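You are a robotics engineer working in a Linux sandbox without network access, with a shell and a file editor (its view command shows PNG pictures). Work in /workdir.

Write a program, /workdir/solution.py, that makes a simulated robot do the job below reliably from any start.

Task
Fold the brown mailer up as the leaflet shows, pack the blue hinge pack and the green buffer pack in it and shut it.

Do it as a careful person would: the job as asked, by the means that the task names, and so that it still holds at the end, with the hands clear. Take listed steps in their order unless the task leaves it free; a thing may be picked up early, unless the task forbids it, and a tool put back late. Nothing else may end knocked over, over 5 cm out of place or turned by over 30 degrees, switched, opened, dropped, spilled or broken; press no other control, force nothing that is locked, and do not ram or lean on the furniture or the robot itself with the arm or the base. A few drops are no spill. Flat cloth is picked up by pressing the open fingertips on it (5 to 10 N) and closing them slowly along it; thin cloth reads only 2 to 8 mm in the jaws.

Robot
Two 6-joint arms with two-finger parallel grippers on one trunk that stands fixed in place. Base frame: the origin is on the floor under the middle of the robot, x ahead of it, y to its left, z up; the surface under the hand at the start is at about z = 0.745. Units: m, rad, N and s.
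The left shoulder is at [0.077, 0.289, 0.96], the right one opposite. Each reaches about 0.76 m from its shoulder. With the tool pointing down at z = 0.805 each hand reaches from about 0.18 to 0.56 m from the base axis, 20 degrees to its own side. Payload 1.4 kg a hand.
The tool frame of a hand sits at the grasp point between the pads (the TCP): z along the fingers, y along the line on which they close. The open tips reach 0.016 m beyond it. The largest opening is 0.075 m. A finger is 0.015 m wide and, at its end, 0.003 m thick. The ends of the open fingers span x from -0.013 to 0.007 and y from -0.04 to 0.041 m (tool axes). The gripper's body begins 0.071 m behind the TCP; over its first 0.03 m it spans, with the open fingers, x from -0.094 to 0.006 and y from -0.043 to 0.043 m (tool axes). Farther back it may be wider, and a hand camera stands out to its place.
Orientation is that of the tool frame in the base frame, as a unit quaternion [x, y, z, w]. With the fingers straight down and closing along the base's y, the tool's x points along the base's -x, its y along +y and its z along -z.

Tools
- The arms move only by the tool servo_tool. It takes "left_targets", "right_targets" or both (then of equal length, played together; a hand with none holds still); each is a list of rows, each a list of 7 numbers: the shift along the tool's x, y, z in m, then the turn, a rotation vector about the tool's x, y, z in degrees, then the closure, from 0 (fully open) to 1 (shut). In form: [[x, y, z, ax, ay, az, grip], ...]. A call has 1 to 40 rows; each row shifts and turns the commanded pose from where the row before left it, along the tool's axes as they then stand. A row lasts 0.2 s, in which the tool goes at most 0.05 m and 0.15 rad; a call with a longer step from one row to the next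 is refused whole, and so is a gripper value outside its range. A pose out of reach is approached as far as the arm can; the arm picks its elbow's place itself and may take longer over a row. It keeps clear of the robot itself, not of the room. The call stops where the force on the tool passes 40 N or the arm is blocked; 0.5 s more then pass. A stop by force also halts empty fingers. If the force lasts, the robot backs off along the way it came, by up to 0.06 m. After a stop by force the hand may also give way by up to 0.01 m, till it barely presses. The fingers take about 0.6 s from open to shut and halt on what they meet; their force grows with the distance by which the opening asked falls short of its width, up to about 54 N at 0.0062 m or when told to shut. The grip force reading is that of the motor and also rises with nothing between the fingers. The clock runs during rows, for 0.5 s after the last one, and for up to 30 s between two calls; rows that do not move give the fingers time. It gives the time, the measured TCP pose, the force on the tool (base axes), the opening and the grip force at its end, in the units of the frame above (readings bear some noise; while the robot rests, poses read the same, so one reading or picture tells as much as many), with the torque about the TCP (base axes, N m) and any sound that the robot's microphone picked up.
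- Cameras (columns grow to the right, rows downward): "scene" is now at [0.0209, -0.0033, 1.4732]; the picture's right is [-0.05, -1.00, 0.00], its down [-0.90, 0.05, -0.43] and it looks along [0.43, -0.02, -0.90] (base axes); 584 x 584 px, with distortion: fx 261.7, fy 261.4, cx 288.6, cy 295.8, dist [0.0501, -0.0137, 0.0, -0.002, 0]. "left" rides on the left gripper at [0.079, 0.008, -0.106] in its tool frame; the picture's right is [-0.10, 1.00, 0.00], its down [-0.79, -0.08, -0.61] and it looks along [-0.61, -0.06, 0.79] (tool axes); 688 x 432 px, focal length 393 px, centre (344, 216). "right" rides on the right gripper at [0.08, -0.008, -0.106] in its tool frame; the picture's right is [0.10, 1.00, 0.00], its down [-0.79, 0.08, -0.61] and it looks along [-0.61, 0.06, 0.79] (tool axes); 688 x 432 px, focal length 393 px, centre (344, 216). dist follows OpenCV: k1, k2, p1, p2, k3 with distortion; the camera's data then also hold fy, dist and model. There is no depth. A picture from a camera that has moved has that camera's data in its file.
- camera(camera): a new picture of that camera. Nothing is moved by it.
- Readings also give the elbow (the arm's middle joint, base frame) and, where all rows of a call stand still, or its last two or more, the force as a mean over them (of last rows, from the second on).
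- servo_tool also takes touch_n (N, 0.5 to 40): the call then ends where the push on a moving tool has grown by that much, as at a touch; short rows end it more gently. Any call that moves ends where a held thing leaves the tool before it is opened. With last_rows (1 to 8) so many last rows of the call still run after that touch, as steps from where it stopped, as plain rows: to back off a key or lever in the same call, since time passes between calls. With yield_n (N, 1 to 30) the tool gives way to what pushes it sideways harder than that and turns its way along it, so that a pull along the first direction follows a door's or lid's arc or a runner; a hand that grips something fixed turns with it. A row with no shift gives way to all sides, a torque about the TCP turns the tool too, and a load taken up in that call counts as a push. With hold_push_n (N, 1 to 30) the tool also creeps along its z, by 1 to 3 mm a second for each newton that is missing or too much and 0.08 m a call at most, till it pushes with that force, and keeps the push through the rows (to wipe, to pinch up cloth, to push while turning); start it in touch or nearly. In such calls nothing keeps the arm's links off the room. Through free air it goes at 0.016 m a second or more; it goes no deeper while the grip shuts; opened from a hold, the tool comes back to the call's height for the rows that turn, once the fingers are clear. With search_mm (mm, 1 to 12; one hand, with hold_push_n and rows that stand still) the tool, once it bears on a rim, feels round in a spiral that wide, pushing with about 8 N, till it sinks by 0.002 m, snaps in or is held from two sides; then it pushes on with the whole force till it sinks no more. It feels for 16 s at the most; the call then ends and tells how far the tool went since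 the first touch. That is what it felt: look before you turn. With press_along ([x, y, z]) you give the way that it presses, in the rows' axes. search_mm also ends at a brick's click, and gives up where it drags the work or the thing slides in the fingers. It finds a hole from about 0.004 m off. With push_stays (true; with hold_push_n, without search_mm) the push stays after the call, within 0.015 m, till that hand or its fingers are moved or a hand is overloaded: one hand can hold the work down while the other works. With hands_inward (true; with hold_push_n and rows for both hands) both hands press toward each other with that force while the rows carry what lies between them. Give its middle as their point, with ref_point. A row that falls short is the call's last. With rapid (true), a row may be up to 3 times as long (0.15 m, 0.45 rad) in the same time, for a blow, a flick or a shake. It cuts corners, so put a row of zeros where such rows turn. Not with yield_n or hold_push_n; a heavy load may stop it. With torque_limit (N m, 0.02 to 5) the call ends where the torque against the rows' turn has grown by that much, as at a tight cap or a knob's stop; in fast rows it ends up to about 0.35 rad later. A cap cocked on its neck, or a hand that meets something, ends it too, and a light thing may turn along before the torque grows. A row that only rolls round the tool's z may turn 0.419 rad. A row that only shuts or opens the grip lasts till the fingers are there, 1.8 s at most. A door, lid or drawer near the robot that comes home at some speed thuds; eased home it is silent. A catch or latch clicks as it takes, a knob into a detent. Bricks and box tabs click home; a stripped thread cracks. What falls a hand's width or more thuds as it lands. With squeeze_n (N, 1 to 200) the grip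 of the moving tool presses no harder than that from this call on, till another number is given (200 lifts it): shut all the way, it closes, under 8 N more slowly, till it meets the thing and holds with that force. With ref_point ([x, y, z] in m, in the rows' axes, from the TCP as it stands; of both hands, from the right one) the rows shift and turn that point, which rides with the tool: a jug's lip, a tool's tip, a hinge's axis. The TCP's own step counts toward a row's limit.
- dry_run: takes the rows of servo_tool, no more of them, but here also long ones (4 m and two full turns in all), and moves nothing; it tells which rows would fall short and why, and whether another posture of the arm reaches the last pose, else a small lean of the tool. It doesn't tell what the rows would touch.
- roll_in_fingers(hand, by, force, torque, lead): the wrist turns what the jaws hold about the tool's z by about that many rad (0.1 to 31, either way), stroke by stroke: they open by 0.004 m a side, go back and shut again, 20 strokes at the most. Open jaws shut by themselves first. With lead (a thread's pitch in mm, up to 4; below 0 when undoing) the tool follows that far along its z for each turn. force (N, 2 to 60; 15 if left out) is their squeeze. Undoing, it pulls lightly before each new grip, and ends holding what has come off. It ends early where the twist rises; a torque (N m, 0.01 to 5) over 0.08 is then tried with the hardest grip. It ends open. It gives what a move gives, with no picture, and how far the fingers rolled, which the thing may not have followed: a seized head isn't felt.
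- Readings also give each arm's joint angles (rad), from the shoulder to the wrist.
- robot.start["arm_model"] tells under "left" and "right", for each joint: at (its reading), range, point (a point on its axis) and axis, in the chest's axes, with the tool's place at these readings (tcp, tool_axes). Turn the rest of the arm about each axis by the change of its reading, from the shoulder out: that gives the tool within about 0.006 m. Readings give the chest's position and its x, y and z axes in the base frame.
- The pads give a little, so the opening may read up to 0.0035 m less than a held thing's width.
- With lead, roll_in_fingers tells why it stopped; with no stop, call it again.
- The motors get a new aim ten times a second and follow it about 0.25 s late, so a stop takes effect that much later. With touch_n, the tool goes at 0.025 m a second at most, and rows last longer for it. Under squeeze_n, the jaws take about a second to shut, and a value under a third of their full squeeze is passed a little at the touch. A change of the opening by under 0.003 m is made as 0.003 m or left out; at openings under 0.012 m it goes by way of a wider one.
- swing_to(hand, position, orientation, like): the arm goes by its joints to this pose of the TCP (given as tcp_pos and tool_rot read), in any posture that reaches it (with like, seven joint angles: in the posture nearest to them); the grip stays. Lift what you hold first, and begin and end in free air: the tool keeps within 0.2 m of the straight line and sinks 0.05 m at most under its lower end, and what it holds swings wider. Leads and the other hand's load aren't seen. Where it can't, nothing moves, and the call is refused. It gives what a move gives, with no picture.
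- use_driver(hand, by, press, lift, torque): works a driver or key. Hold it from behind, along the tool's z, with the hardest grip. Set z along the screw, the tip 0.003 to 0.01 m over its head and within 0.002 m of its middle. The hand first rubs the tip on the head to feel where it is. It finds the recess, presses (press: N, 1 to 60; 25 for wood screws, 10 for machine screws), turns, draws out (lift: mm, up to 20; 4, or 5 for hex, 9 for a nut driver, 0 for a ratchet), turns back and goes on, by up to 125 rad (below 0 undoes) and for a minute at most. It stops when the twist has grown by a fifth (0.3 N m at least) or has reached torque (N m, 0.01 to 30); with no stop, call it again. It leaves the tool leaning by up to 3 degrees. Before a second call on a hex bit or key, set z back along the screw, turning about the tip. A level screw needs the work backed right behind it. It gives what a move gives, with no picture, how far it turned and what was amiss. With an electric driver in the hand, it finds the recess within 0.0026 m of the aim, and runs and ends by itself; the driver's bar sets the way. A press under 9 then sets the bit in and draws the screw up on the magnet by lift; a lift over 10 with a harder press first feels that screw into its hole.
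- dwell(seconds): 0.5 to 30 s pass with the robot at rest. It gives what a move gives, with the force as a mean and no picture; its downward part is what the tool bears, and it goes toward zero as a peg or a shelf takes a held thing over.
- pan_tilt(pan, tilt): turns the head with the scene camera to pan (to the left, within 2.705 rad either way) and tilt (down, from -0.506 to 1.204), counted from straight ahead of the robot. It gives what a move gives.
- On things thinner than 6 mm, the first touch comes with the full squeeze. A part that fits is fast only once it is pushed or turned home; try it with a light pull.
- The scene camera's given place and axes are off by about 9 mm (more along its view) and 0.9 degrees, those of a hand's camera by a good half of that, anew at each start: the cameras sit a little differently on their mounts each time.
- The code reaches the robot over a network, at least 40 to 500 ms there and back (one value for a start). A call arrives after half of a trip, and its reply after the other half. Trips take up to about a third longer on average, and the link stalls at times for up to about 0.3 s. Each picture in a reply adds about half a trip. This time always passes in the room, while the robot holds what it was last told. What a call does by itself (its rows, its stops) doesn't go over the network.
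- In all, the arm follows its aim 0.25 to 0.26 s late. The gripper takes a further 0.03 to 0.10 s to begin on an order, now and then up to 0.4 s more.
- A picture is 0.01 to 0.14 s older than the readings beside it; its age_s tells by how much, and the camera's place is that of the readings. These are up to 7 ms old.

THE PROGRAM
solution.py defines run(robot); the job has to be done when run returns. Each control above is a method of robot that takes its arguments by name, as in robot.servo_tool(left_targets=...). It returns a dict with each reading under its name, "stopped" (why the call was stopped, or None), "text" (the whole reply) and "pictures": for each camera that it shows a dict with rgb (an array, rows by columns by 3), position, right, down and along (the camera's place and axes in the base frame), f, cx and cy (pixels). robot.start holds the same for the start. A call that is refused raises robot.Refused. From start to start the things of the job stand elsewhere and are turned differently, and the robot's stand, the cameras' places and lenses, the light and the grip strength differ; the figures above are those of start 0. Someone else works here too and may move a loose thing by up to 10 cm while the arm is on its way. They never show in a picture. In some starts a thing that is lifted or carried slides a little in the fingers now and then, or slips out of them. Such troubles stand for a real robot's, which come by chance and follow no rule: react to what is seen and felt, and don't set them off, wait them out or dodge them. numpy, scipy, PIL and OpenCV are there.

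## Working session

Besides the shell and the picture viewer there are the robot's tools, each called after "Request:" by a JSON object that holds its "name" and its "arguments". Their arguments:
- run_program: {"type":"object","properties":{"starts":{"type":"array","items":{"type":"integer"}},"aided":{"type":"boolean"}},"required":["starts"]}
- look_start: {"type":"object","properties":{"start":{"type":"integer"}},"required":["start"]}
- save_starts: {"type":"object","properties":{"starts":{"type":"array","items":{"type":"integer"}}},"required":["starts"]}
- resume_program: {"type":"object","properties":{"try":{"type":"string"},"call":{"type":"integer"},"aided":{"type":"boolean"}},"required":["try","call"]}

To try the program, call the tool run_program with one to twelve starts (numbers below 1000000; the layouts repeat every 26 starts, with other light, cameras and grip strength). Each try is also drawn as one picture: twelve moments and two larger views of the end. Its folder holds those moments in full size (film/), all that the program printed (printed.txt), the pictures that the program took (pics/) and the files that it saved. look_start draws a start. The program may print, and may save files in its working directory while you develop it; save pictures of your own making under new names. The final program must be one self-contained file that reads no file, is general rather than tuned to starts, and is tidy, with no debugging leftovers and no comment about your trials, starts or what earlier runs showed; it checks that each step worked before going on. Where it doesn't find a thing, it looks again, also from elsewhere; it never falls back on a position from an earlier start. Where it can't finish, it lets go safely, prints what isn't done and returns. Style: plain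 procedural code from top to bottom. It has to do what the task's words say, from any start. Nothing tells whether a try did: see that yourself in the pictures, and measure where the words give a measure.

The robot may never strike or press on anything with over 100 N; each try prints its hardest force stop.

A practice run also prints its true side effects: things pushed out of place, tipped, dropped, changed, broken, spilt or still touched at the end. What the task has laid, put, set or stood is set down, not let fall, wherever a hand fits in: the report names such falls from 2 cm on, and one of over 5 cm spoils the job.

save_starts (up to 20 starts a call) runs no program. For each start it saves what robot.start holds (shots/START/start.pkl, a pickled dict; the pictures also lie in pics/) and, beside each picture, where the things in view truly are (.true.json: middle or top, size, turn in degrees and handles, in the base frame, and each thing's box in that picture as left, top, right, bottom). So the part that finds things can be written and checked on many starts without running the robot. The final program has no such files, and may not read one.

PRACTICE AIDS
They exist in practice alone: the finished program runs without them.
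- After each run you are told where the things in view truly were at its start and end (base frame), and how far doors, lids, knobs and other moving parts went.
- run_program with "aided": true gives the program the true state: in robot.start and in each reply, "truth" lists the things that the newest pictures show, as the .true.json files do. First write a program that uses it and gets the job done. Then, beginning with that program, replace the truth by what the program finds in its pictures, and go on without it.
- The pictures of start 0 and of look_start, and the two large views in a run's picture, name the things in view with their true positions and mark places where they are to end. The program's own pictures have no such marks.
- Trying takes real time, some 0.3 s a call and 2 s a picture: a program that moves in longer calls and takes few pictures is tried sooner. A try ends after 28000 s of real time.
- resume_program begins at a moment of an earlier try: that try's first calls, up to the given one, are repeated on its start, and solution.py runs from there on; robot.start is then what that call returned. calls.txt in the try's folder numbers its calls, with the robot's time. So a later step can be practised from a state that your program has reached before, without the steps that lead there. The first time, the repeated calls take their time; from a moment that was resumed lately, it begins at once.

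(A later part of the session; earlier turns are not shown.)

View /tmp/l.png

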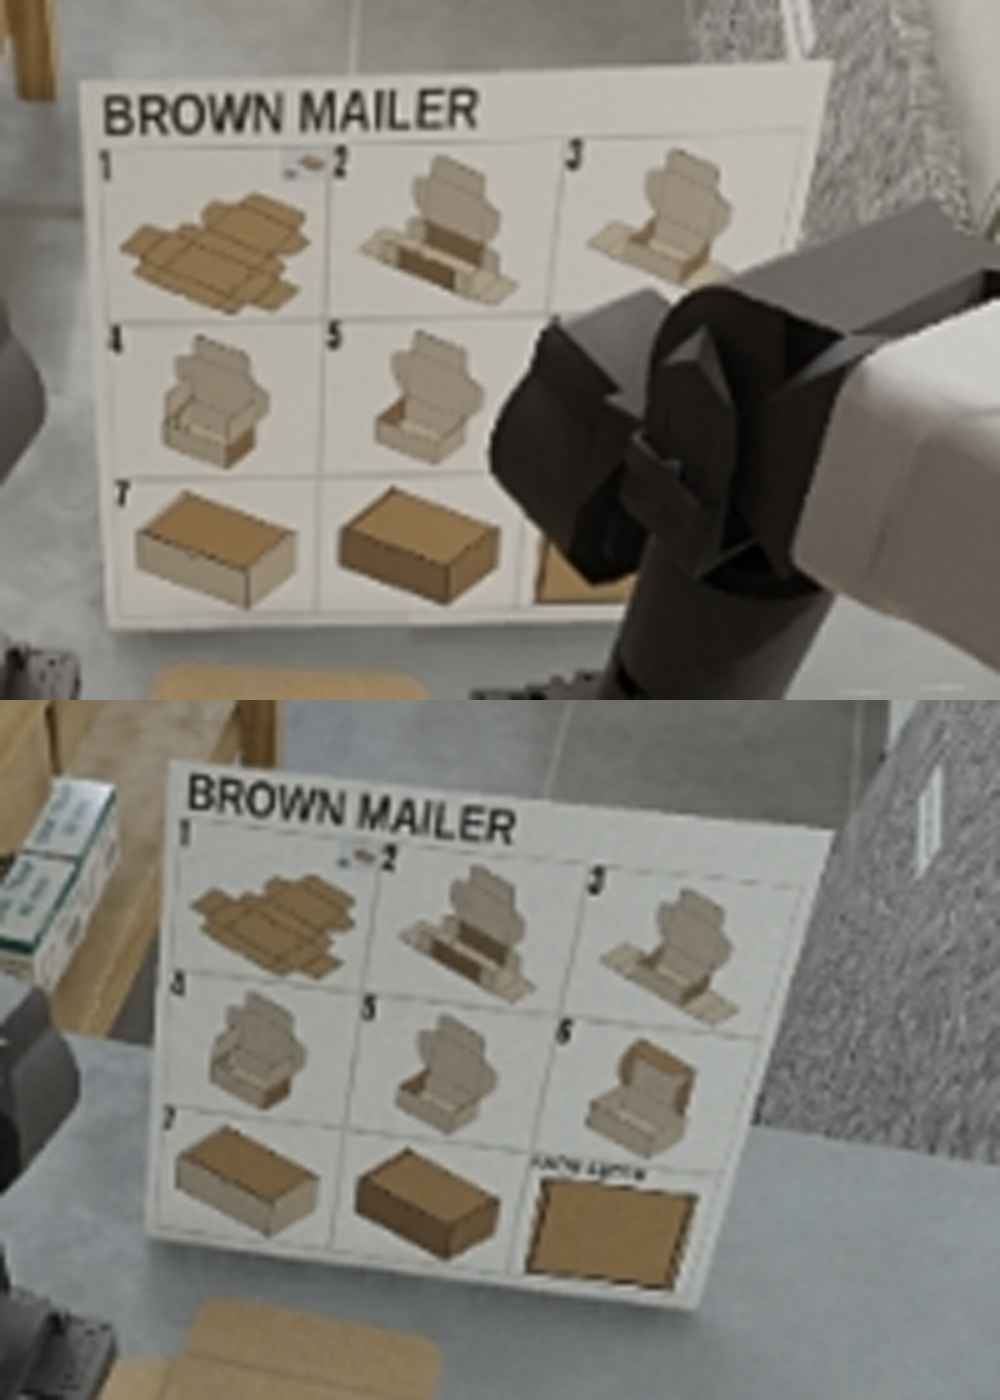

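```bash
mkdir -p /workdir/dev; cd /workdir; cat > dev/kin.py <<'E'
import numpy as np, pickle
from scipy.spatial.transform import Rotation as Rot
S=pickle.load(open('/workdir/shots/0/start.pkl','rb'))
AM=S['arm_model']; CH=np.array([0,0,0.96])
IDX=[0,1,3,4,5,6]
def fk(side,q,pts=False):
    m=AM[side]; R=np.eye(3); t=np.zeros(3); P=[];A=[]
    for i,qi in zip(IDX,q):
        a=np.array(m['axis'][i]); a/=np.linalg.norm(a); p=np.array(m['point'][i])
        P.append(R@p+t+CH); A.append(R@a)
        r=Rot.from_rotvec(a*(qi-m['at'][i])).as_matrix()
        t=R@(p-r@p)+t; R=R@r
    pos=R@np.array(m['tcp'])+t+CH; Rt=R@np.array(m['tool_axes']).T
    return (pos,Rt,np.array(P),np.array(A)) if pts else (pos,Rt)
def jac(side,q):
    p,R,P,A=fk(side,q,True)
    return np.vstack([np.cross(A,p-P).T,A.T]),p,R
def lim(side): return np.array([AM[side]['range'][i] for i in IDX])
def ik(side,p,R,q0=None):
    q=np.array([AM[side]['at'][i] for i in IDX]) if q0 is None else np.array(q0,float)
    L=lim(side)
    for it in range(80):
        J,pp,RR=jac(side,q)
        e=np.r_[p-pp,0.2*Rot.from_matrix(R@RR.T).as_rotvec()]
        if np.linalg.norm(e)<1e-4: break
        J[3:]*=0.2
        d=J.T@np.linalg.solve(J@J.T+1e-4*np.eye(6),e)
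        d*=min(1,0.3/np.abs(d).max())
        q=np.clip(q+d,L[:,0],L[:,1])
    return q,np.linalg.norm(e)
def frame(z,x):
    z=np.array(z,float);z/=np.linalg.norm(z);x=np.array(x,float);x=x-z*(x@z);x/=np.linalg.norm(x)
    return np.column_stack([x,np.cross(z,x),z])
E
cat > dev/lib0.py <<'E'
import numpy as np, cv2, pickle, json
from scipy.spatial.transform import Rotation as Rot
np.set_printoptions(precision=4,suppress=True,linewidth=200)
class G: pass
g=G()
def frame(z,x):
    z=np.array(z,float);z/=np.linalg.norm(z);x=np.array(x,float);x=x-z*(x@z);x/=np.linalg.norm(x)
    return np.column_stack([x,np.cross(z,x),z])
DOWN=frame([0,0,-1],[-1,0,0])
def init(robot):
    g.robot=robot; g.r=robot.start
    g.cmd={h:pose(h) for h in ('left','right')}
    g.grip={h:1-g.r[h+'_opening']/0.075 for h in ('left','right')}
    g.grip={h:float(np.clip(v,0,1)) for h,v in g.grip.items()}
def pose(h):
    return np.array(g.r[h+'_tcp_pos'],float),Rot.from_quat(g.r[h+'_tool_rot']).as_matrix()
def steps(a,b,v,w):
    return max(1,int(np.ceil(max(np.linalg.norm(b[0]-a[0])/v,Rot.from_matrix(a[1].T@b[1]).magnitude()/w))))
def move(v=0.03,w=0.12,show=True,**kw):
    way={h:kw.pop(h) for h in ('left','right') if h in kw}
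    way={h:(x if isinstance(x,list) else [x]) for h,x in way.items()}
    n=max(len(x) for x in way.values())
    rows={h:[] for h in way}
    for k in range(n):
        tg={}
        for h in way:
            t=way[h][min(k,len(way[h])-1)]
            tg[h]=(np.array(t[0],float),t[1] if t[1] is not None else g.cmd[h][1])
            if len(t)>2: g.grip[h]=t[2]
        m=max(steps(g.cmd[h],tg[h],v,w) for h in way)
        for h in way:
            p,R=g.cmd[h]; dp=(tg[h][0]-p)/m; dr=Rot.from_matrix(R.T@tg[h][1]).as_rotvec()/m
            for i in range(m):
                rows[h].append([float(x) for x in np.r_[R.T@dp,np.degrees(dr),g.grip[h]]])
                R=R@Rot.from_rotvec(dr).as_matrix()
            g.cmd[h]=tg[h]
    N=len(next(iter(rows.values())))
    for i in range(0,N,40):
        g.r=g.robot.servo_tool(**{h+'_targets':rows[h][i:i+40] for h in rows},**kw)
        if g.r['stopped']:
            print('STOP',g.r['stopped']); break
    if show:
        for h in way:
            p,R=pose(h)
            print(' t=%.1f'%g.r['time_s'],h,'at',p,'err mm',np.round((p-g.cmd[h][0])*1e3,1),'deg',np.round(np.degrees(Rot.from_matrix(R@g.cmd[h][1].T).as_rotvec()),1),'F',g.r[h+'_ft_force'],'open',g.r[h+'_opening'])
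    return g.r
E
cat > dev/e1.py <<'E'
def run(robot):
    init(robot)
    print(robot.start.keys())
    r=move(left=([0.30,0.35,0.98],DOWN),right=([0.30,-0.35,0.98],DOWN))
    print(r['text']); print(r.keys(), r['pictures'].keys())
    r=robot.camera(camera='scene'); print(r['text']); print(r.keys())
    for k in range(3):
        move(left=(g.cmd['left'][0],None))
    move(left=([0.30,0.35,0.90],DOWN));move(left=([0.30,0.35,0.98],DOWN))
    # leaflet
    R=frame([1,-0.15,0.05],[0,0,-1])
    print(robot.dry_run(left_targets=[[0,0,0,0,60,0,0]])['text'])
    move(left=([0.40,0.12,0.98],frame([1,-0.3,-1],[-1,0,0])))
    robot.camera(camera='left')
    move(left=([0.50,0.04,0.92],frame([1,-0.2,-1.1],[-1,0,0])))
    robot.camera(camera='left')
    move(left=([0.25,0.10,0.85],DOWN))
    robot.camera(camera='left')
    move(left=([0.2,0.16,0.80],DOWN))
    robot.camera(camera='left')
    move(left=([0.2,0.16,0.90],DOWN))
    move(left=([0.3,0.12,0.90],frame([0,-0.5,-1],[0,1,0])),right=([0.3,-0.08,0.86],DOWN))
    robot.camera(camera='left')
    robot.camera(camera='scene')
E
cat dev/lib0.py dev/e1.py > solution.py
```

```text
(no output)
```

Request:
{"name": "run_program", "arguments": {"starts": [0], "aided": true}}

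```text
start 0: the program ran to its end; ended at 20 s after 20 calls; force stops 0; side effects: none; picture: runs/003_start0/film.png
truly, at the start (base frame, m): brown mailer middle [0.325, -0.025, 0.746], turned -90.0 degrees; blue hinge pack middle [0.34, 0.326, 0.755], turned 123.0 degrees; brown mailer inside top [0.329, -0.025, 0.748], turned -90.0 degrees; green buffer pack middle [0.307, -0.35, 0.754], turned -103.0 degrees; brown mailer left outer wall middle [0.325, 0.117, 0.746], turned to 0.0 degrees (shut 90.0, open 0.0); brown mailer right wall top middle [0.325, -0.205, 0.746], turned to 0.0 degrees (shut 90.0, open 0.0); brown mailer left wall top middle [0.325, 0.155, 0.746], turned to 0.0 degrees (shut 90.0, open 0.0); brown mailer right outer wall middle [0.325, -0.167, 0.746], turned to 0.0 degrees (shut 90.0, open 0.0); brown mailer right inner wall middle [0.325, -0.242, 0.746], turned to 0.0 degrees (shut 90.0, open 0.0); brown mailer right back ear middle [0.424, -0.16, 0.746], turned to 0.0 degrees (shut 90.0, open 0.0); brown mailer left inner wall middle [0.325, 0.192, 0.746], turned to 0.0 degrees (shut 90.0, open 0.0); brown mailer left front ear middle [0.226, 0.11, 0.746], turned to -0.0 degrees (shut 90.0, open 0.0); brown mailer left back ear middle [0.424, 0.11, 0.746], turned to 0.0 degrees (shut 90.0, open 0.0); brown mailer right front ear middle [0.226, -0.16, 0.746], turned to -0.0 degrees (shut 90.0, open 0.0); brown mailer front wall middle [0.225, -0.025, 0.746], turned to 0.0 degrees (shut 90.0, open 0.0); brown mailer right lid wing middle [0.526, -0.148, 0.746], turned to 0.0 degrees (shut 90.0, open 0.0)
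truly, at the end (base frame, m): brown mailer middle [0.325, -0.025, 0.746], turned -90.0 degrees; blue hinge pack middle [0.34, 0.326, 0.755], turned 123.0 degrees; brown mailer inside top [0.329, -0.025, 0.748], turned -90.0 degrees; green buffer pack middle [0.307, -0.35, 0.754], turned -103.0 degrees; brown mailer right outer wall middle [0.325, -0.167, 0.746], turned to 0.0 degrees (shut 90.0, open 0.0); brown mailer front wall middle [0.225, -0.025, 0.746], turned to 0.0 degrees (shut 90.0, open 0.0); brown mailer right front ear middle [0.226, -0.16, 0.746], turned to -0.0 degrees (shut 90.0, open 0.0); brown mailer left outer wall middle [0.325, 0.117, 0.746], turned to 0.0 degrees (shut 90.0, open 0.0); brown mailer left wall top middle [0.325, 0.155, 0.746], turned to 0.0 degrees (shut 90.0, open 0.0); brown mailer right wall top middle [0.325, -0.205, 0.746], turned to 0.0 degrees (shut 90.0, open 0.0); brown mailer left front ear middle [0.226, 0.11, 0.746], turned to -0.0 degrees (shut 90.0, open 0.0); brown mailer left inner wall middle [0.325, 0.192, 0.746], turned to 0.0 degrees (shut 90.0, open 0.0); brown mailer back wall middle [0.426, -0.025, 0.746], turned to -0.0 degrees (shut 90.0, open 0.0); brown mailer right back ear middle [0.424, -0.16, 0.746], turned to 0.0 degrees (shut 90.0, open 0.0); brown mailer right inner wall middle [0.325, -0.242, 0.746], turned to 0.0 degrees (shut 90.0, open 0.0); brown mailer left back ear middle [0.424, 0.11, 0.746], turned to 0.0 degrees (shut 90.0, open 0.0)
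truly, parts that move: brown mailer left outer wall turns from 90 (shut) to 0 (open) degrees: 0 at the start, 0 to 0 on the way, 0 at the end; brown mailer right wall top turns from 90 (shut) to 0 (open) degrees: 0 at the start, 0 to 0 on the way, 0 at the end; brown mailer left wall top turns from 90 (shut) to 0 (open) degrees: 0 at the start, 0 to 0 on the way, 0 at the end; brown mailer right outer wall turns from 90 (shut) to 0 (open) degrees: 0 at the start, 0 to 0 on the way, 0 at the end; brown mailer right inner wall turns from 90 (shut) to 0 (open) degrees: 0 at the start, 0 to 0 on the way, 0 at the end; brown mailer right back ear turns from 90 (shut) to 0 (open) degrees: 0 at the start, 0 to 0 on the way, 0 at the end; brown mailer left inner wall turns from 90 (shut) to 0 (open) degrees: 0 at the start, 0 to 0 on the way, 0 at the end; brown mailer left front ear turns from 90 (shut) to 0 (open) degrees: -0 at the start, -0 to -0 on the way, -0 at the end
_opening: 0.075
right_finger_force: 0.2
right_joint angles: [-0.171, 0.073, 0.0, 1.758, 1.312, 1.574, -0.168]
right_elbow: [0.099, -0.3071, 1.2229]
left joints allow a turn about the tool's z of: [1.92, -2.269]
right joints allow a turn about the tool's z of: [2.269, -1.92]
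chest position: [0.0, 0.0, 0.9601]
chest axes: [[1.0, 0.0, 0.0], [0.0, 1.0, 0.0], [0.0, 0.0, 1.0]]
head pan, tilt: [-0.051, 1.124]
dict_keys(['stopped', 'text', 'time_s', 'left_tcp_pos', 'left_tool_rot', 'left_ft_force', 'left_moment', 'left_opening', 'left_finger_force', 'left_joint angles', 'left_elbow', 'right_tcp_pos', 'right_tool_rot', 'right_ft_force', 'right_moment', 'right_opening', 'right_finger_force', 'right_joint angles', 'right_elbow', "left joints allow a turn about the tool's z of", "right joints allow a turn about the tool's z of", 'chest position', 'chest axes', 'head pan, tilt', 'truth', 'pictures']) dict_keys([])
taken
dict_keys(['stopped', 'text', 'taken', 'truth', 'pictures'])
 t=3.1 left at [0.2995 0.3521 0.977 ] err mm [-0.5  2.1 -3. ] deg [0.7 0.1 0.5] F [0.2, -0.5, -0.7] open 0.075
 t=3.9 left at [0.2996 0.3521 0.9771] err mm [-0.4  2.1 -2.9] deg [0.7 0.  0.5] F [-0.9, -0.3, 0.1] open 0.075
 t=4.7 left at [0.2996 0.3521 0.9771] err mm [-0.4  2.1 -2.9] deg [0.7 0.  0.5] F [0.1, 0.0, -0.2] open 0.075
 t=5.9 left at [0.3026 0.3521 0.9021] err mm [2.6 2.1 2.1] deg [ 0.2 -0.6  0. ] F [-0.6, -1.1, -0.2] open 0.075
 t=7.0 left at [0.2968 0.3505 0.9755] err mm [-3.2  0.5 -4.5] deg [0.  0.9 0. ] F [-0.9, -0.1, -0.3] open 0.075
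left hand would fall short: row 1 (row 1: joint 4 at its end (1 is at the shoulder); short by 0.002 m and 0.785 rad; no clear posture reaches the last pose from here)
 t=9.5 left at [0.3993 0.1197 0.984 ] err mm [-0.7 -0.3  4. ] deg [-0.5 -0.4 -0.3] F [-0.2, 0.8, 0.8] open 0.075
 t=11.2 left at [0.4971 0.0421 0.9223] err mm [-2.9  2.1  2.3] deg [-0.7  0.   0.1] F [-2.5, 2.7, 0.0] open 0.075
 t=13.7 left at [0.2521 0.1016 0.8502] err mm [2.1 1.6 0.2] deg [ 0.2 -0.5 -0.2] F [1.7, -0.7, -1.3] open 0.075
 t=15.2 left at [0.2012 0.1608 0.8009] err mm [1.2 0.8 0.9] deg [ 0.3 -0.2  0. ] F [1.9, -1.1, -1.2] open 0.075
 t=16.7 left at [0.1998 0.1627 0.898 ] err mm [-0.2  2.7 -2. ] deg [ 0.6  0.  -0.2] F [0.1, 0.2, -1.6] open 0.075
 t=20.1 left at [0.2985 0.1213 0.899 ] err mm [-1.5  1.3 -1. ] deg [ 0.2 -0.1  0.1] F [-1.7, 0.4, -0.3] open 0.075
 t=20.1 right at [ 0.2962 -0.082   0.86  ] err mm [-3.8 -2.   0. ] deg [0.3 0.3 0. ] F [-0.5, 0.0, 0.2] open 0.075
```

```bash
cd /workdir; ls runs/003_start0 runs/003_start0/*/; head -c 3500 runs/003_start0/printed.txt; cat runs/003_start0/calls.txt
```

```text
runs/003_start0:
calls.txt
film
film.png
pics
printed.txt
solution.py

runs/003_start0/film/:
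00_0s.png
01_0s.png
02_2s.png
03_2s.png
04_10s.png
05_10s.png
06_15s.png
07_15s.png
08_20s.png
09_20s.png
10_20s.png
11_20s.png

runs/003_start0/pics/:
000_left.json
000_left.png
000_right.json
000_right.png
000_scene.json
000_scene.png
002_scene.json
002_scene.png
011_left.json
011_left.png
013_left.json
013_left.png
015_left.json
015_left.png
018_left.json
018_left.png
021_left.json
021_left.png
022_scene.json
022_scene.png
dict_keys(['stopped', 'text', 'time_s', 'left_tcp_pos', 'left_tool_rot', 'left_ft_force', 'left_moment', 'left_opening', 'left_finger_force', 'left_joint angles', 'left_elbow', 'right_tcp_pos', 'right_tool_rot', 'right_ft_force', 'right_moment', 'right_opening', 'right_finger_force', 'right_joint angles', 'right_elbow', 'chest position', 'chest axes', 'head pan, tilt', 'truth', 'pictures', 'arm_model'])
 t=2.2 left at [0.2994 0.3521 0.977 ] err mm [-0.6  2.1 -3. ] deg [0.7 0.1 0.5] F [-1.4, 0.3, -0.6] open 0.075
 t=2.2 right at [ 0.3026 -0.3497  0.9779] err mm [ 2.6  0.3 -2.1] deg [-0.2  0.2 -0.2] F [1.6, 0.6, 1.0] open 0.075
time_s: 2.2
left_tcp_pos: [0.2994, 0.3521, 0.977]
left_tool_rot: [-0.004, 1.0, 0.006, -0.001]
left_ft_force: [-1.4, 0.3, -0.6]
left_moment: [0.05, 0.01, 0.02]
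left_opening: 0.075
left_finger_force: 0.0
left_joint angles: [-0.176, 0.061, 0.0, 1.775, 1.306, 1.583, -0.169]
left_elbow: [0.0959, 0.306, 1.2241]
right_tcp_pos: [0.3026, -0.3497, 0.9779]
right_tool_rot: [0.002, 1.0, -0.002, -0.002]
right_ft_force: [1.6, 0.6, 1.0]
right_moment: [0.0, -0.04, -0.02]
right_opening: 0.075
right_finger_force: 0.2
right_joint angles: [-0.171, 0.073, 0.0, 1.758, 1.312, 1.574, -0.168]
right_elbow: [0.099, -0.3071, 1.2229]
left joints allow a turn about the tool's z of: [1.92, -2.269]
right joints allow a turn about the tool's z of: [2.269, -1.92]
chest position: [0.0, 0.0, 0.9601]
chest axes: [[1.0, 0.0, 0.0], [0.0, 1.0, 0.0], [0.0, 0.0, 1.0]]
head pan, tilt: [-0.051, 1.124]
dict_keys(['stopped', 'text', 'time_s', 'left_tcp_pos', 'left_tool_rot', 'left_ft_force', 'left_moment', 'left_opening', 'left_finger_force', 'left_joint angles', 'left_elbow', 'right_tcp_pos', 'right_tool_rot', 'right_ft_force', 'right_moment', 'right_opening', 'right_finger_force', 'right_joint angles', 'right_elbow', "left joints allow a turn about the tool's z of", "right joints allow a turn about the tool's z of", 'chest position', 'chest axes', 'head pan, tilt', 'truth', 'pictures']) dict_keys([])
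taken
dict_keys(['stopped', 'text', 'taken', 'truth', 'pictures'])
 t=3.1 left at [0.2995 0.3521 0.977 ] err mm [-0.5  2.1 -3. ] deg [0.7 0.1 0.5] F [0.2, -0.5, -0.7] open 0.075
 t=3.9 left at [0.2996 0.3521 0.9771] err mm [-0.4  2.1 -2.9] deg [0.7 0.  0.5] F [-0.9, -0.3, 0.1] open 0.075
 t=4.7 left at [0.2996 0.3521 0.9771] err mm [-0.4  2.1 -2.9] deg [0.7 0.  0.5] F [0.1, 0.0, -0.2] open 0.075
 t=5.9 left at [0.3026 0.3521 0.9021] err mm [2.6 2.1 2.1] deg [ 0.2 -0.6  0. ] F [-0.6, -1.1, -0.2] open 0.075
 t=7.0 left at [0.2968 0.3505 0.9755] err mm [-3.2  0.5 -4.5] deg [0.  0.9 0. ] F [-0.9, -0.1, -0.3] open 0.075
left hand would fall short: row 1 (row 1: joint 4 at its end (1 is at the shoulder); short by 0.002 m and 0.785 rad; no clear posture reaches the last pose from here)
 t=9.5 left at [0.3993 0.1197 0.984 ] err mm [-0.7 -0.3  4. ] deg [-0.5 -0.4 -0.3] F [-0.2, 0.8, 0.8] open 0.075
 t=11.2 left at [0.4971 0.0421 0.9223] err mm [-2.9  2.1  2.3] deg [-0.7  0.   0.1] F [-2.5, 2.7, 0.0] open 0.075
 t=13.7 left at [0.2521 0.1016 0.8502] err mm [2.1 1.6 0.2] deg [ 0.2 -0.5 -0.2] F [1.7, -0.7, -1.3] open 0.075
 t=15.2 left at [0.2012 0.1608 0.8009] err mm [1.2 0.8 0.9] deg [ 0.3 -0.2  0. ] F [1.9, -1.1, -1.2] open 0.075
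 t=16.7 left at [0.1998 0.1627 0.898 ] err mm [-0.2  2.7 -2. ] deg [ 0.6  0.  -0.2] F [0.1, 0.2, -1.6] open 0.075
 t=20.1 left at [0.2985 0.1213 0.899 ] err mm [-1.5  1.3 -1. ] deg [ 0.2 -0.1  0.1] F [-1.7, 0.4, -0.3] open 0.075
 t=20.1 right at 1 2.2 s servo_tool
2 2.3 s camera
3 3.1 s servo_tool
4 3.9 s servo_tool
5 4.7 s servo_tool
6 5.9 s servo_tool
7 7.0 s servo_tool
8 7.1 s dry_run
9 9.5 s servo_tool
10 9.6 s camera
11 11.2 s servo_tool
12 11.3 s camera
13 13.7 s servo_tool
14 13.8 s camera
15 15.2 s servo_tool
16 15.2 s camera
17 16.7 s servo_tool
18 20.1 s servo_tool
19 20.1 s camera
20 20.2 s camera
```

View /workdir/runs/003_start0/film.png

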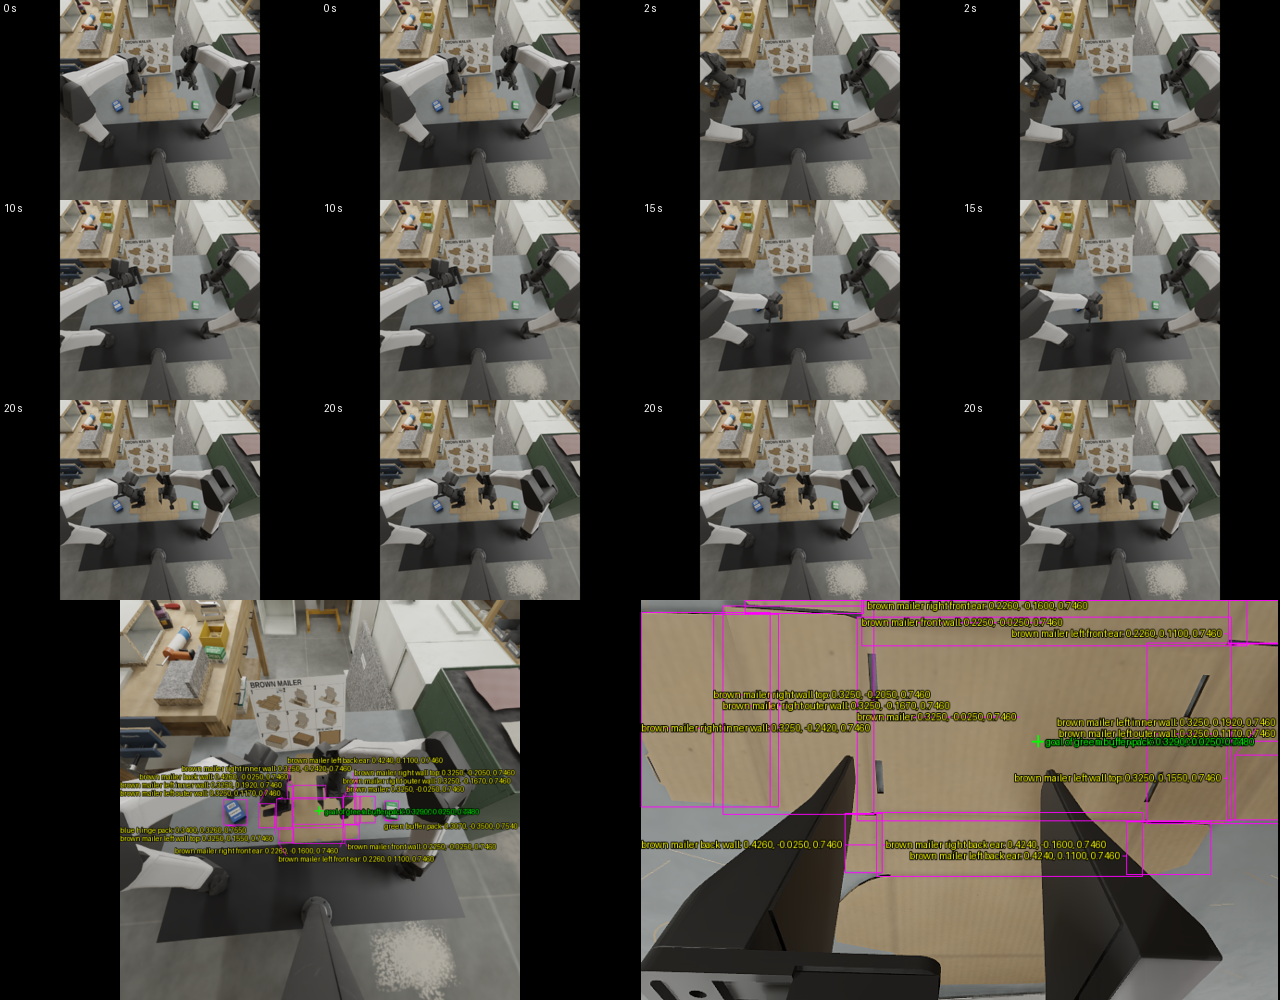

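```bash
cd /workdir; python3 -c "
import cv2,numpy as np
d='runs/003_start0/pics/'
I=[cv2.imread(d+f) for f in ['011_left.png','013_left.png','015_left.png','018_left.png','021_left.png']]
I[0]=I[0][::-1,::-1];I[1]=I[1][::-1,::-1]
s=cv2.resize(cv2.imread(d+'022_scene.png')[170:350,150:437],(688,432))
cv2.imwrite('/tmp/m.png',np.vstack([np.hstack(I[:2]),np.hstack(I[2:4]),np.hstack([I[4],s])]))
"
```

```text
(no output)
```

View /tmp/m.png

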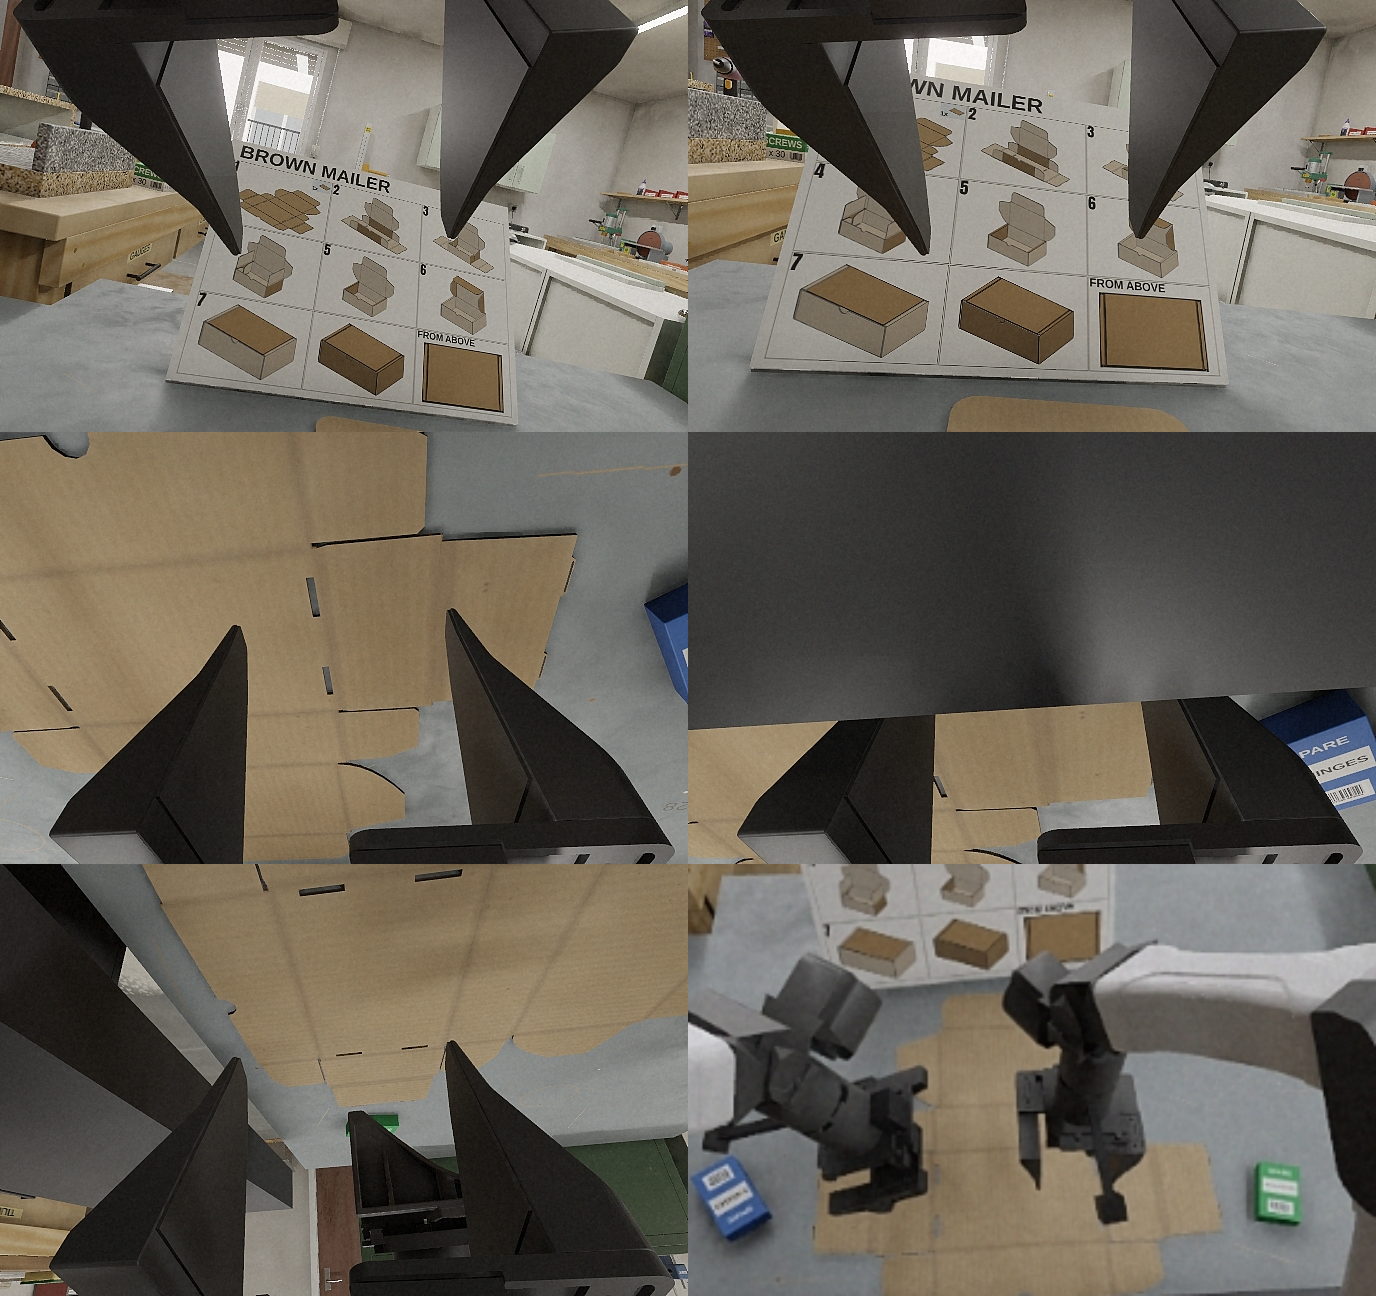

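```bash
cd /workdir; cat > dev/e2.py <<'E'
def run(robot):
    init(robot)
    move(left=([0.33,0.25,0.98],DOWN),right=([0.33,-0.15,0.98],DOWN))
    RL=frame([0,-1,-0.75],[0,0,1])
    move(left=([0.33,0.2,0.95],frame([0,0,-1],[0,1,0])))
    move(left=([0.33,0.09,0.88],RL))
    def shot():
        r=robot.camera(camera='left'); print(r['taken'], g.r['right_tcp_pos'],g.r['right_tool_rot'],g.r['right_opening'])
    for a,gr in ((0,1),(45,1),(90,1),(90,0),(-45,1),(-90,1),(-90,0)):
        R=Rot.from_euler('z',a,degrees=True).as_matrix()@DOWN
        p=np.array([0.33,-0.10,0.86])+0.044*R[:,0]
        move(right=[(p,R,gr),(p,R,gr),(p,R,gr),(p,R,gr)])
        shot()
    robot.camera(camera='right')
    move(right=[(p,R,1)]*4)
    robot.camera(camera='right')
E
cat dev/lib0.py dev/e2.py > solution.py
```

```text
(no output)
```

Request:
{"name": "run_program", "arguments": {"starts": [0]}}

```text
start 0: the program ran to its end; ended at 32 s after 20 calls; force stops 0; side effects: none; picture: runs/004_start0/film.png
truly, at the start (base frame, m): brown mailer middle [0.325, -0.025, 0.746], turned -90.0 degrees; blue hinge pack middle [0.34, 0.326, 0.755], turned 123.0 degrees; brown mailer inside top [0.329, -0.025, 0.748], turned -90.0 degrees; green buffer pack middle [0.307, -0.35, 0.754], turned -103.0 degrees; brown mailer left outer wall middle [0.325, 0.117, 0.746], turned to 0.0 degrees (shut 90.0, open 0.0); brown mailer right wall top middle [0.325, -0.205, 0.746], turned to 0.0 degrees (shut 90.0, open 0.0); brown mailer left wall top middle [0.325, 0.155, 0.746], turned to 0.0 degrees (shut 90.0, open 0.0); brown mailer right outer wall middle [0.325, -0.167, 0.746], turned to 0.0 degrees (shut 90.0, open 0.0); brown mailer right inner wall middle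 [0.325, -0.242, 0.746], turned to 0.0 degrees (shut 90.0, open 0.0); brown mailer right back ear middle [0.424, -0.16, 0.746], turned to 0.0 degrees (shut 90.0, open 0.0); brown mailer left inner wall middle [0.325, 0.192, 0.746], turned to 0.0 degrees (shut 90.0, open 0.0); brown mailer left front ear middle [0.226, 0.11, 0.746], turned to -0.0 degrees (shut 90.0, open 0.0); brown mailer left back ear middle [0.424, 0.11, 0.746], turned to 0.0 degrees (shut 90.0, open 0.0); brown mailer right front ear middle [0.226, -0.16, 0.746], turned to -0.0 degrees (shut 90.0, open 0.0); brown mailer front wall middle [0.225, -0.025, 0.746], turned to 0.0 degrees (shut 90.0, open 0.0); brown mailer right lid wing middle [0.526, -0.148, 0.746], turned to 0.0 degrees (shut 90.0, open 0.0)
truly, at the end (base frame, m): brown mailer middle [0.325, -0.025, 0.746], turned -90.0 degrees; blue hinge pack middle [0.34, 0.326, 0.755], turned 123.0 degrees; brown mailer inside top [0.329, -0.025, 0.748], turned -90.0 degrees; green buffer pack middle [0.307, -0.35, 0.754], turned -103.0 degrees; brown mailer left outer wall middle [0.325, 0.117, 0.746], turned to 0.0 degrees (shut 90.0, open 0.0); brown mailer left wall top middle [0.325, 0.155, 0.746], turned to 0.0 degrees (shut 90.0, open 0.0); brown mailer front wall middle [0.225, -0.025, 0.746], turned to 0.0 degrees (shut 90.0, open 0.0); brown mailer right outer wall middle [0.325, -0.167, 0.746], turned to 0.0 degrees (shut 90.0, open 0.0); brown mailer back wall middle [0.426, -0.025, 0.746], turned to -0.0 degrees (shut 90.0, open 0.0); brown mailer left back ear middle [0.424, 0.11, 0.746], turned to 0.0 degrees (shut 90.0, open 0.0); brown mailer left inner wall middle [0.325, 0.192, 0.746], turned to 0.0 degrees (shut 90.0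, open 0.0); brown mailer left front ear middle [0.226, 0.11, 0.746], turned to -0.0 degrees (shut 90.0, open 0.0); brown mailer right front ear middle [0.226, -0.16, 0.746], turned to -0.0 degrees (shut 90.0, open 0.0); brown mailer right back ear middle [0.424, -0.16, 0.746], turned to 0.0 degrees (shut 90.0, open 0.0); brown mailer right wall top middle [0.325, -0.205, 0.746], turned to 0.0 degrees (shut 90.0, open 0.0); brown mailer right inner wall middle [0.325, -0.242, 0.746], turned to 0.0 degrees (shut 90.0, open 0.0)
truly, parts that move: brown mailer left outer wall turns from 90 (shut) to 0 (open) degrees: 0 at the start, 0 to 0 on the way, 0 at the end; brown mailer right wall top turns from 90 (shut) to 0 (open) degrees: 0 at the start, 0 to 0 on the way, 0 at the end; brown mailer left wall top turns from 90 (shut) to 0 (open) degrees: 0 at the start, 0 to 0 on the way, 0 at the end; brown mailer right outer wall turns from 90 (shut) to 0 (open) degrees: 0 at the start, 0 to 0 on the way, 0 at the end; brown mailer right inner wall turns from 90 (shut) to 0 (open) degrees: 0 at the start, 0 to 0 on the way, 0 at the end; brown mailer right back ear turns from 90 (shut) to 0 (open) degrees: 0 at the start, 0 to 0 on the way, 0 at the end; brown mailer left inner wall turns from 90 (shut) to 0 (open) degrees: 0 at the start, 0 to 0 on the way, 0 at the end; brown mailer left front ear turns from 90 (shut) to 0 (open) degrees: -0 at the start, -0 to -0 on the way, -0 at the end
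 t=1.6 left at [0.3313 0.2503 0.9777] err mm [ 1.3  0.3 -2.3] deg [ 0.5 -0.2  0.3] F [1.2, 0.2, 0.4] open 0.075
 t=1.6 right at [ 0.3298 -0.1502  0.9748] err mm [-0.2 -0.2 -5.2] deg [-0.1  1.   0.1] F [-1.3, -0.5, -1.1] open 0.075
 t=5.0 left at [0.3301 0.2008 0.9486] err mm [ 0.1  0.8 -1.4] deg [0.2 0.4 0.4] F [2.0, -0.9, 0.3] open 0.075
 t=11.0 left at [0.3303 0.09   0.881 ] err mm [0.3 0.  1. ] deg [-0.4  0.3  0.1] F [1.1, 0.6, -1.1] open 0.075
 t=13.2 right at [ 0.2897 -0.0978  0.8627] err mm [3.7 2.2 2.7] deg [ 0.6 -0.5  0.1] F [-0.6, 0.4, 0.0] open 0.0
 [0.2897, -0.0978, 0.8627] [-0.001, 1.0, 0.005, 0.004] 0.0
 t=15.8 right at [ 0.3017 -0.1291  0.8602] err mm [2.8 2.  0.2] deg [ 0.  -0.4 -0.5] F [0.2, 0.7, 0.8] open 0.0
 [0.3017, -0.1291, 0.8602] [-0.379, 0.926, -0.001, 0.003] 0.0
 t=18.6 right at [ 0.3308 -0.1422  0.8589] err mm [ 0.8  1.8 -1.1] deg [ 0.   0.  -0.2] F [1.2, 0.7, 0.1] open 0.0
 [0.3308, -0.1422, 0.8589] [-0.706, 0.708, 0.0, 0.0] 0.0
 t=20.5 right at [ 0.33   -0.143   0.8588] err mm [ 0.   1.  -1.2] deg [-0.1  0.1 -0.1] F [0.8, 0.2, 0.3] open 0.075
 [0.33, -0.143, 0.8588] [-0.707, 0.708, 0.0, -0.001] 0.075
 t=25.8 right at [ 0.2993 -0.07    0.8576] err mm [ 0.4 -1.1 -2.4] deg [-0.4  0.5  0.3] F [1.8, 0.6, -1.2] open 0.0
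 [0.2993, -0.07, 0.8576] [0.38, 0.925, -0.005, -0.003] 0.0
 t=27.9 right at [ 0.3245 -0.0598  0.8569] err mm [-5.5 -3.8 -3.1] deg [-0.2  0.4  8.6] F [-0.3, 0.5, 0.1] open 0.0
 [0.3245, -0.0598, 0.8569] [0.652, 0.758, -0.004, -0.001] 0.0
 t=29.9 right at [ 0.3232 -0.061   0.8563] err mm [-6.8 -5.  -3.7] deg [-0.3  0.8  8.4] F [-0.2, 1.0, 0.0] open 0.0749
 [0.3232, -0.061, 0.8563] [0.653, 0.757, -0.007, -0.003] 0.0749
 t=31.9 right at [ 0.3235 -0.0609  0.8565] err mm [-6.5 -4.9 -3.5] deg [-0.3  0.6  8.2] F [0.2, 0.1, -0.7] open 0.0
```

```bash
cd /workdir; cat > dev/mont.py <<'E'
import cv2,numpy as np,sys,glob,os
# usage: mont.py run [cols] [filter...]
run=sys.argv[1]
d=sorted(glob.glob(f'/workdir/runs/{run}*'))[-1] if run!='last' else sorted(glob.glob('/workdir/runs/*'))[-1]
cols=int(sys.argv[2]) if len(sys.argv)>2 else 2
fs=[f for f in sorted(glob.glob(d+'/pics/*.png')) if not os.path.basename(f).startswith('000')]
sel=sys.argv[3:]
if sel:
    if ':' in sel[0]:
        a,b=sel[0].split(':'); fs=fs[int(a) if a else None:int(b) if b else None]
    else: fs=[f for f in fs if any(s in os.path.basename(f) for s in sel)]
W=min(688,1500//cols);H=int(W*432/688)
I=[]
for f in fs:
    im=cv2.imread(f)
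    if 'scene' in f:
        c=os.environ.get('CROP','140,350,125').split(','); y0,y1,x0=map(int,c); w=int((y1-y0)*688/432)
        im=im[y0:y1,x0:x0+w]
    im=cv2.resize(im,(W,H),interpolation=cv2.INTER_CUBIC if 'scene' in f else cv2.INTER_AREA)
    cv2.putText(im,os.path.basename(f)[:-4],(5,18),0,0.55,(0,255,255),2); I.append(im)
while len(I)%cols: I.append(I[0]*0)
cv2.imwrite('/tmp/m.png',np.vstack([np.hstack(I[i:i+cols]) for i in range(0,len(I),cols)]))
print(d,len(fs))
E
python3 dev/mont.py 004 2 0:8
```

```text
/workdir/runs/004_start0 8
```

View /tmp/m.png

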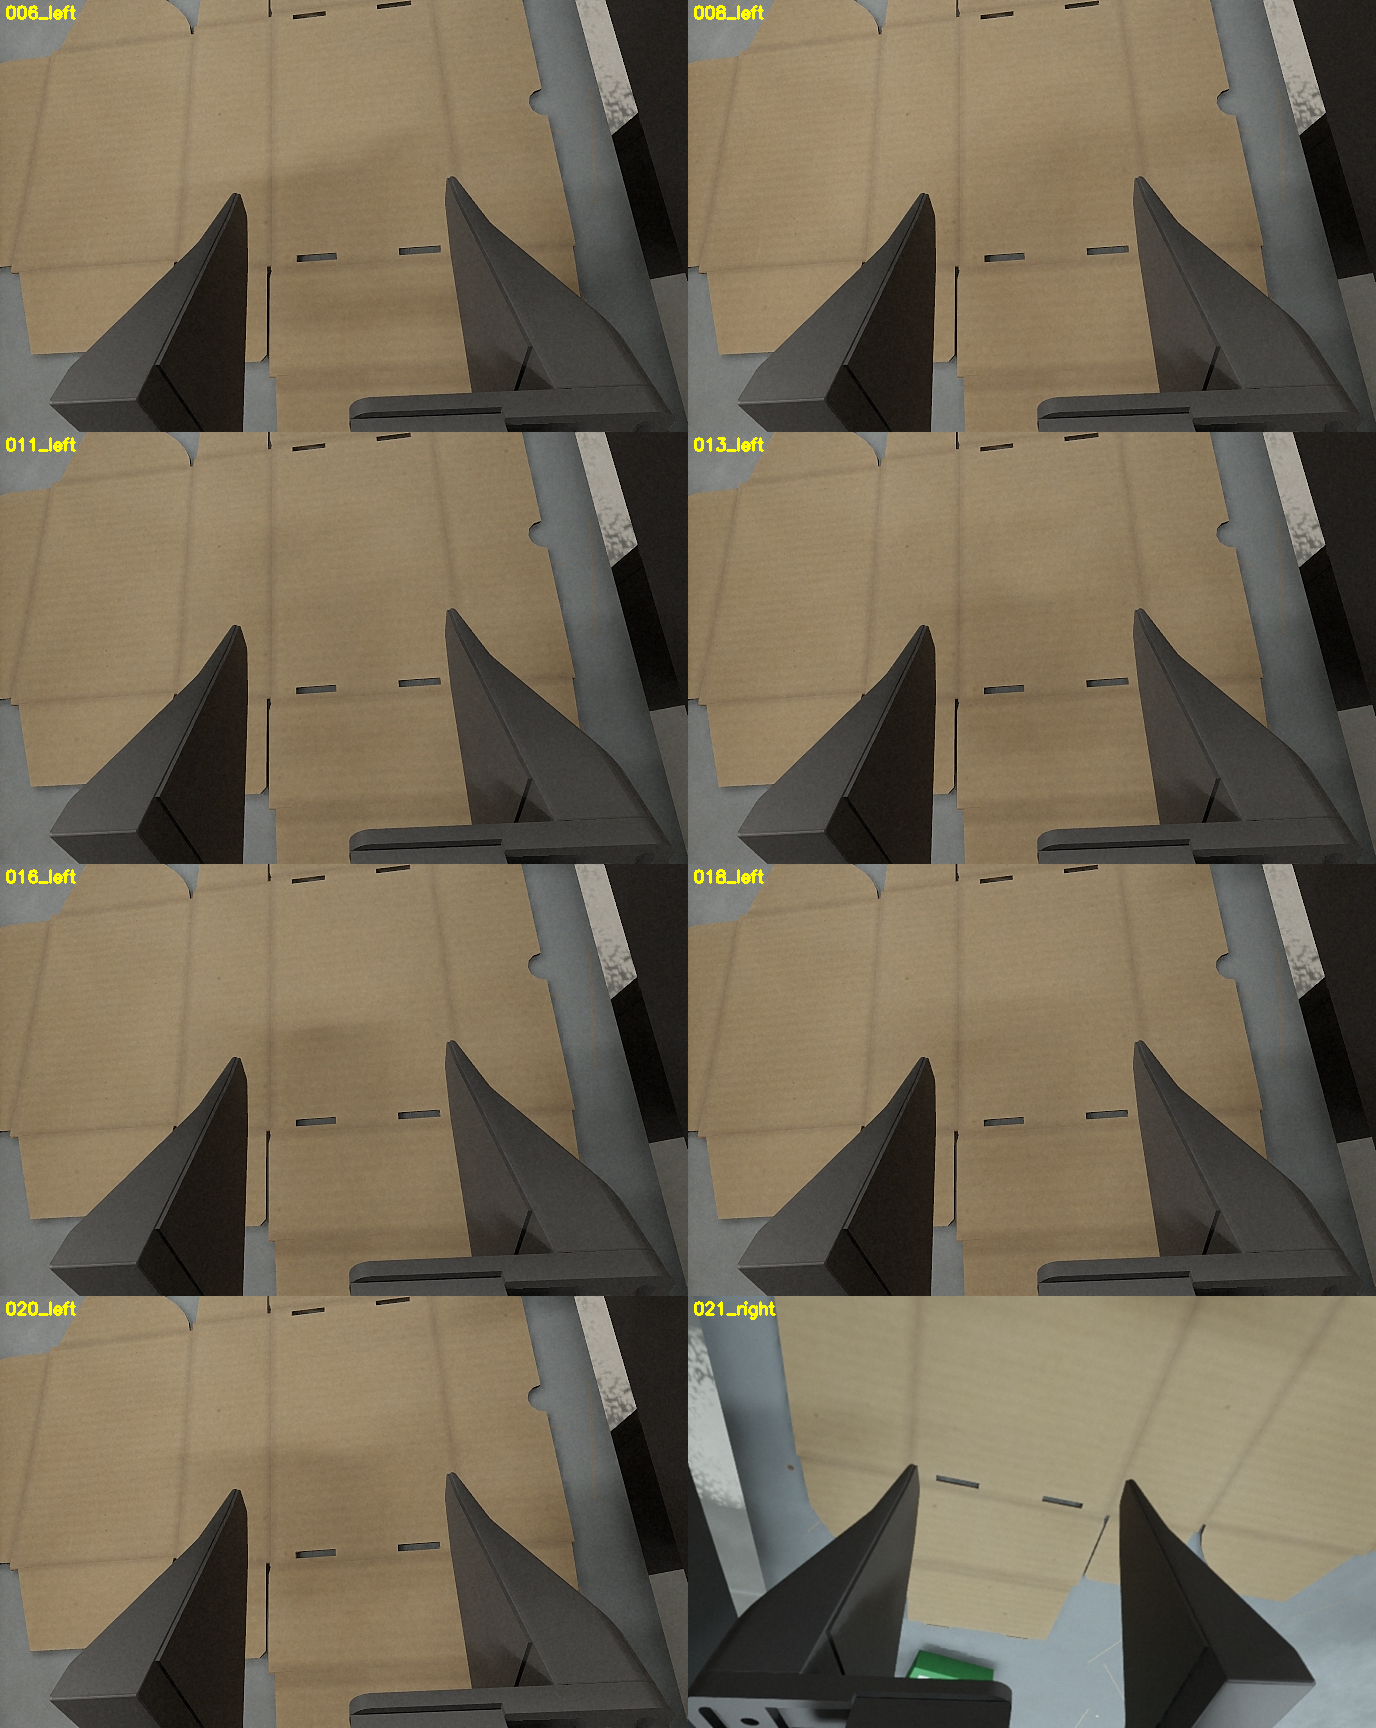

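```bash
cd /workdir; cat > dev/e2.py <<'E'
def run(robot):
    init(robot)
    move(left=([0.33,0.25,0.98],DOWN),right=([0.33,-0.15,0.98],DOWN))
    RL=frame([0,-0.79,-0.61],[0,0.61,-0.79])
    move(left=([0.33,0.2,0.95],frame([0,0,-1],[0,1,0])))
    move(left=([0.33,0.0,0.92],RL))
    def shot():
        r=robot.camera(camera='left'); print(g.r['right_tcp_pos'],g.r['right_tool_rot'],g.r['right_opening'])
    for a,gr in ((0,1),(0,0),(45,1),(90,1),(90,0),(-45,1),(-80,1),(-80,0)):
        R=Rot.from_euler('z',a,degrees=True).as_matrix()@DOWN
        p=np.array([0.33,-0.14,0.80])+0.044*R[:,0]
        move(right=[(p,R,gr),(p,R,gr),(p,R,gr),(p,R,gr)],show=False)
        shot()
E
cat dev/lib0.py dev/e2.py > solution.py
```

```text
(no output)
```

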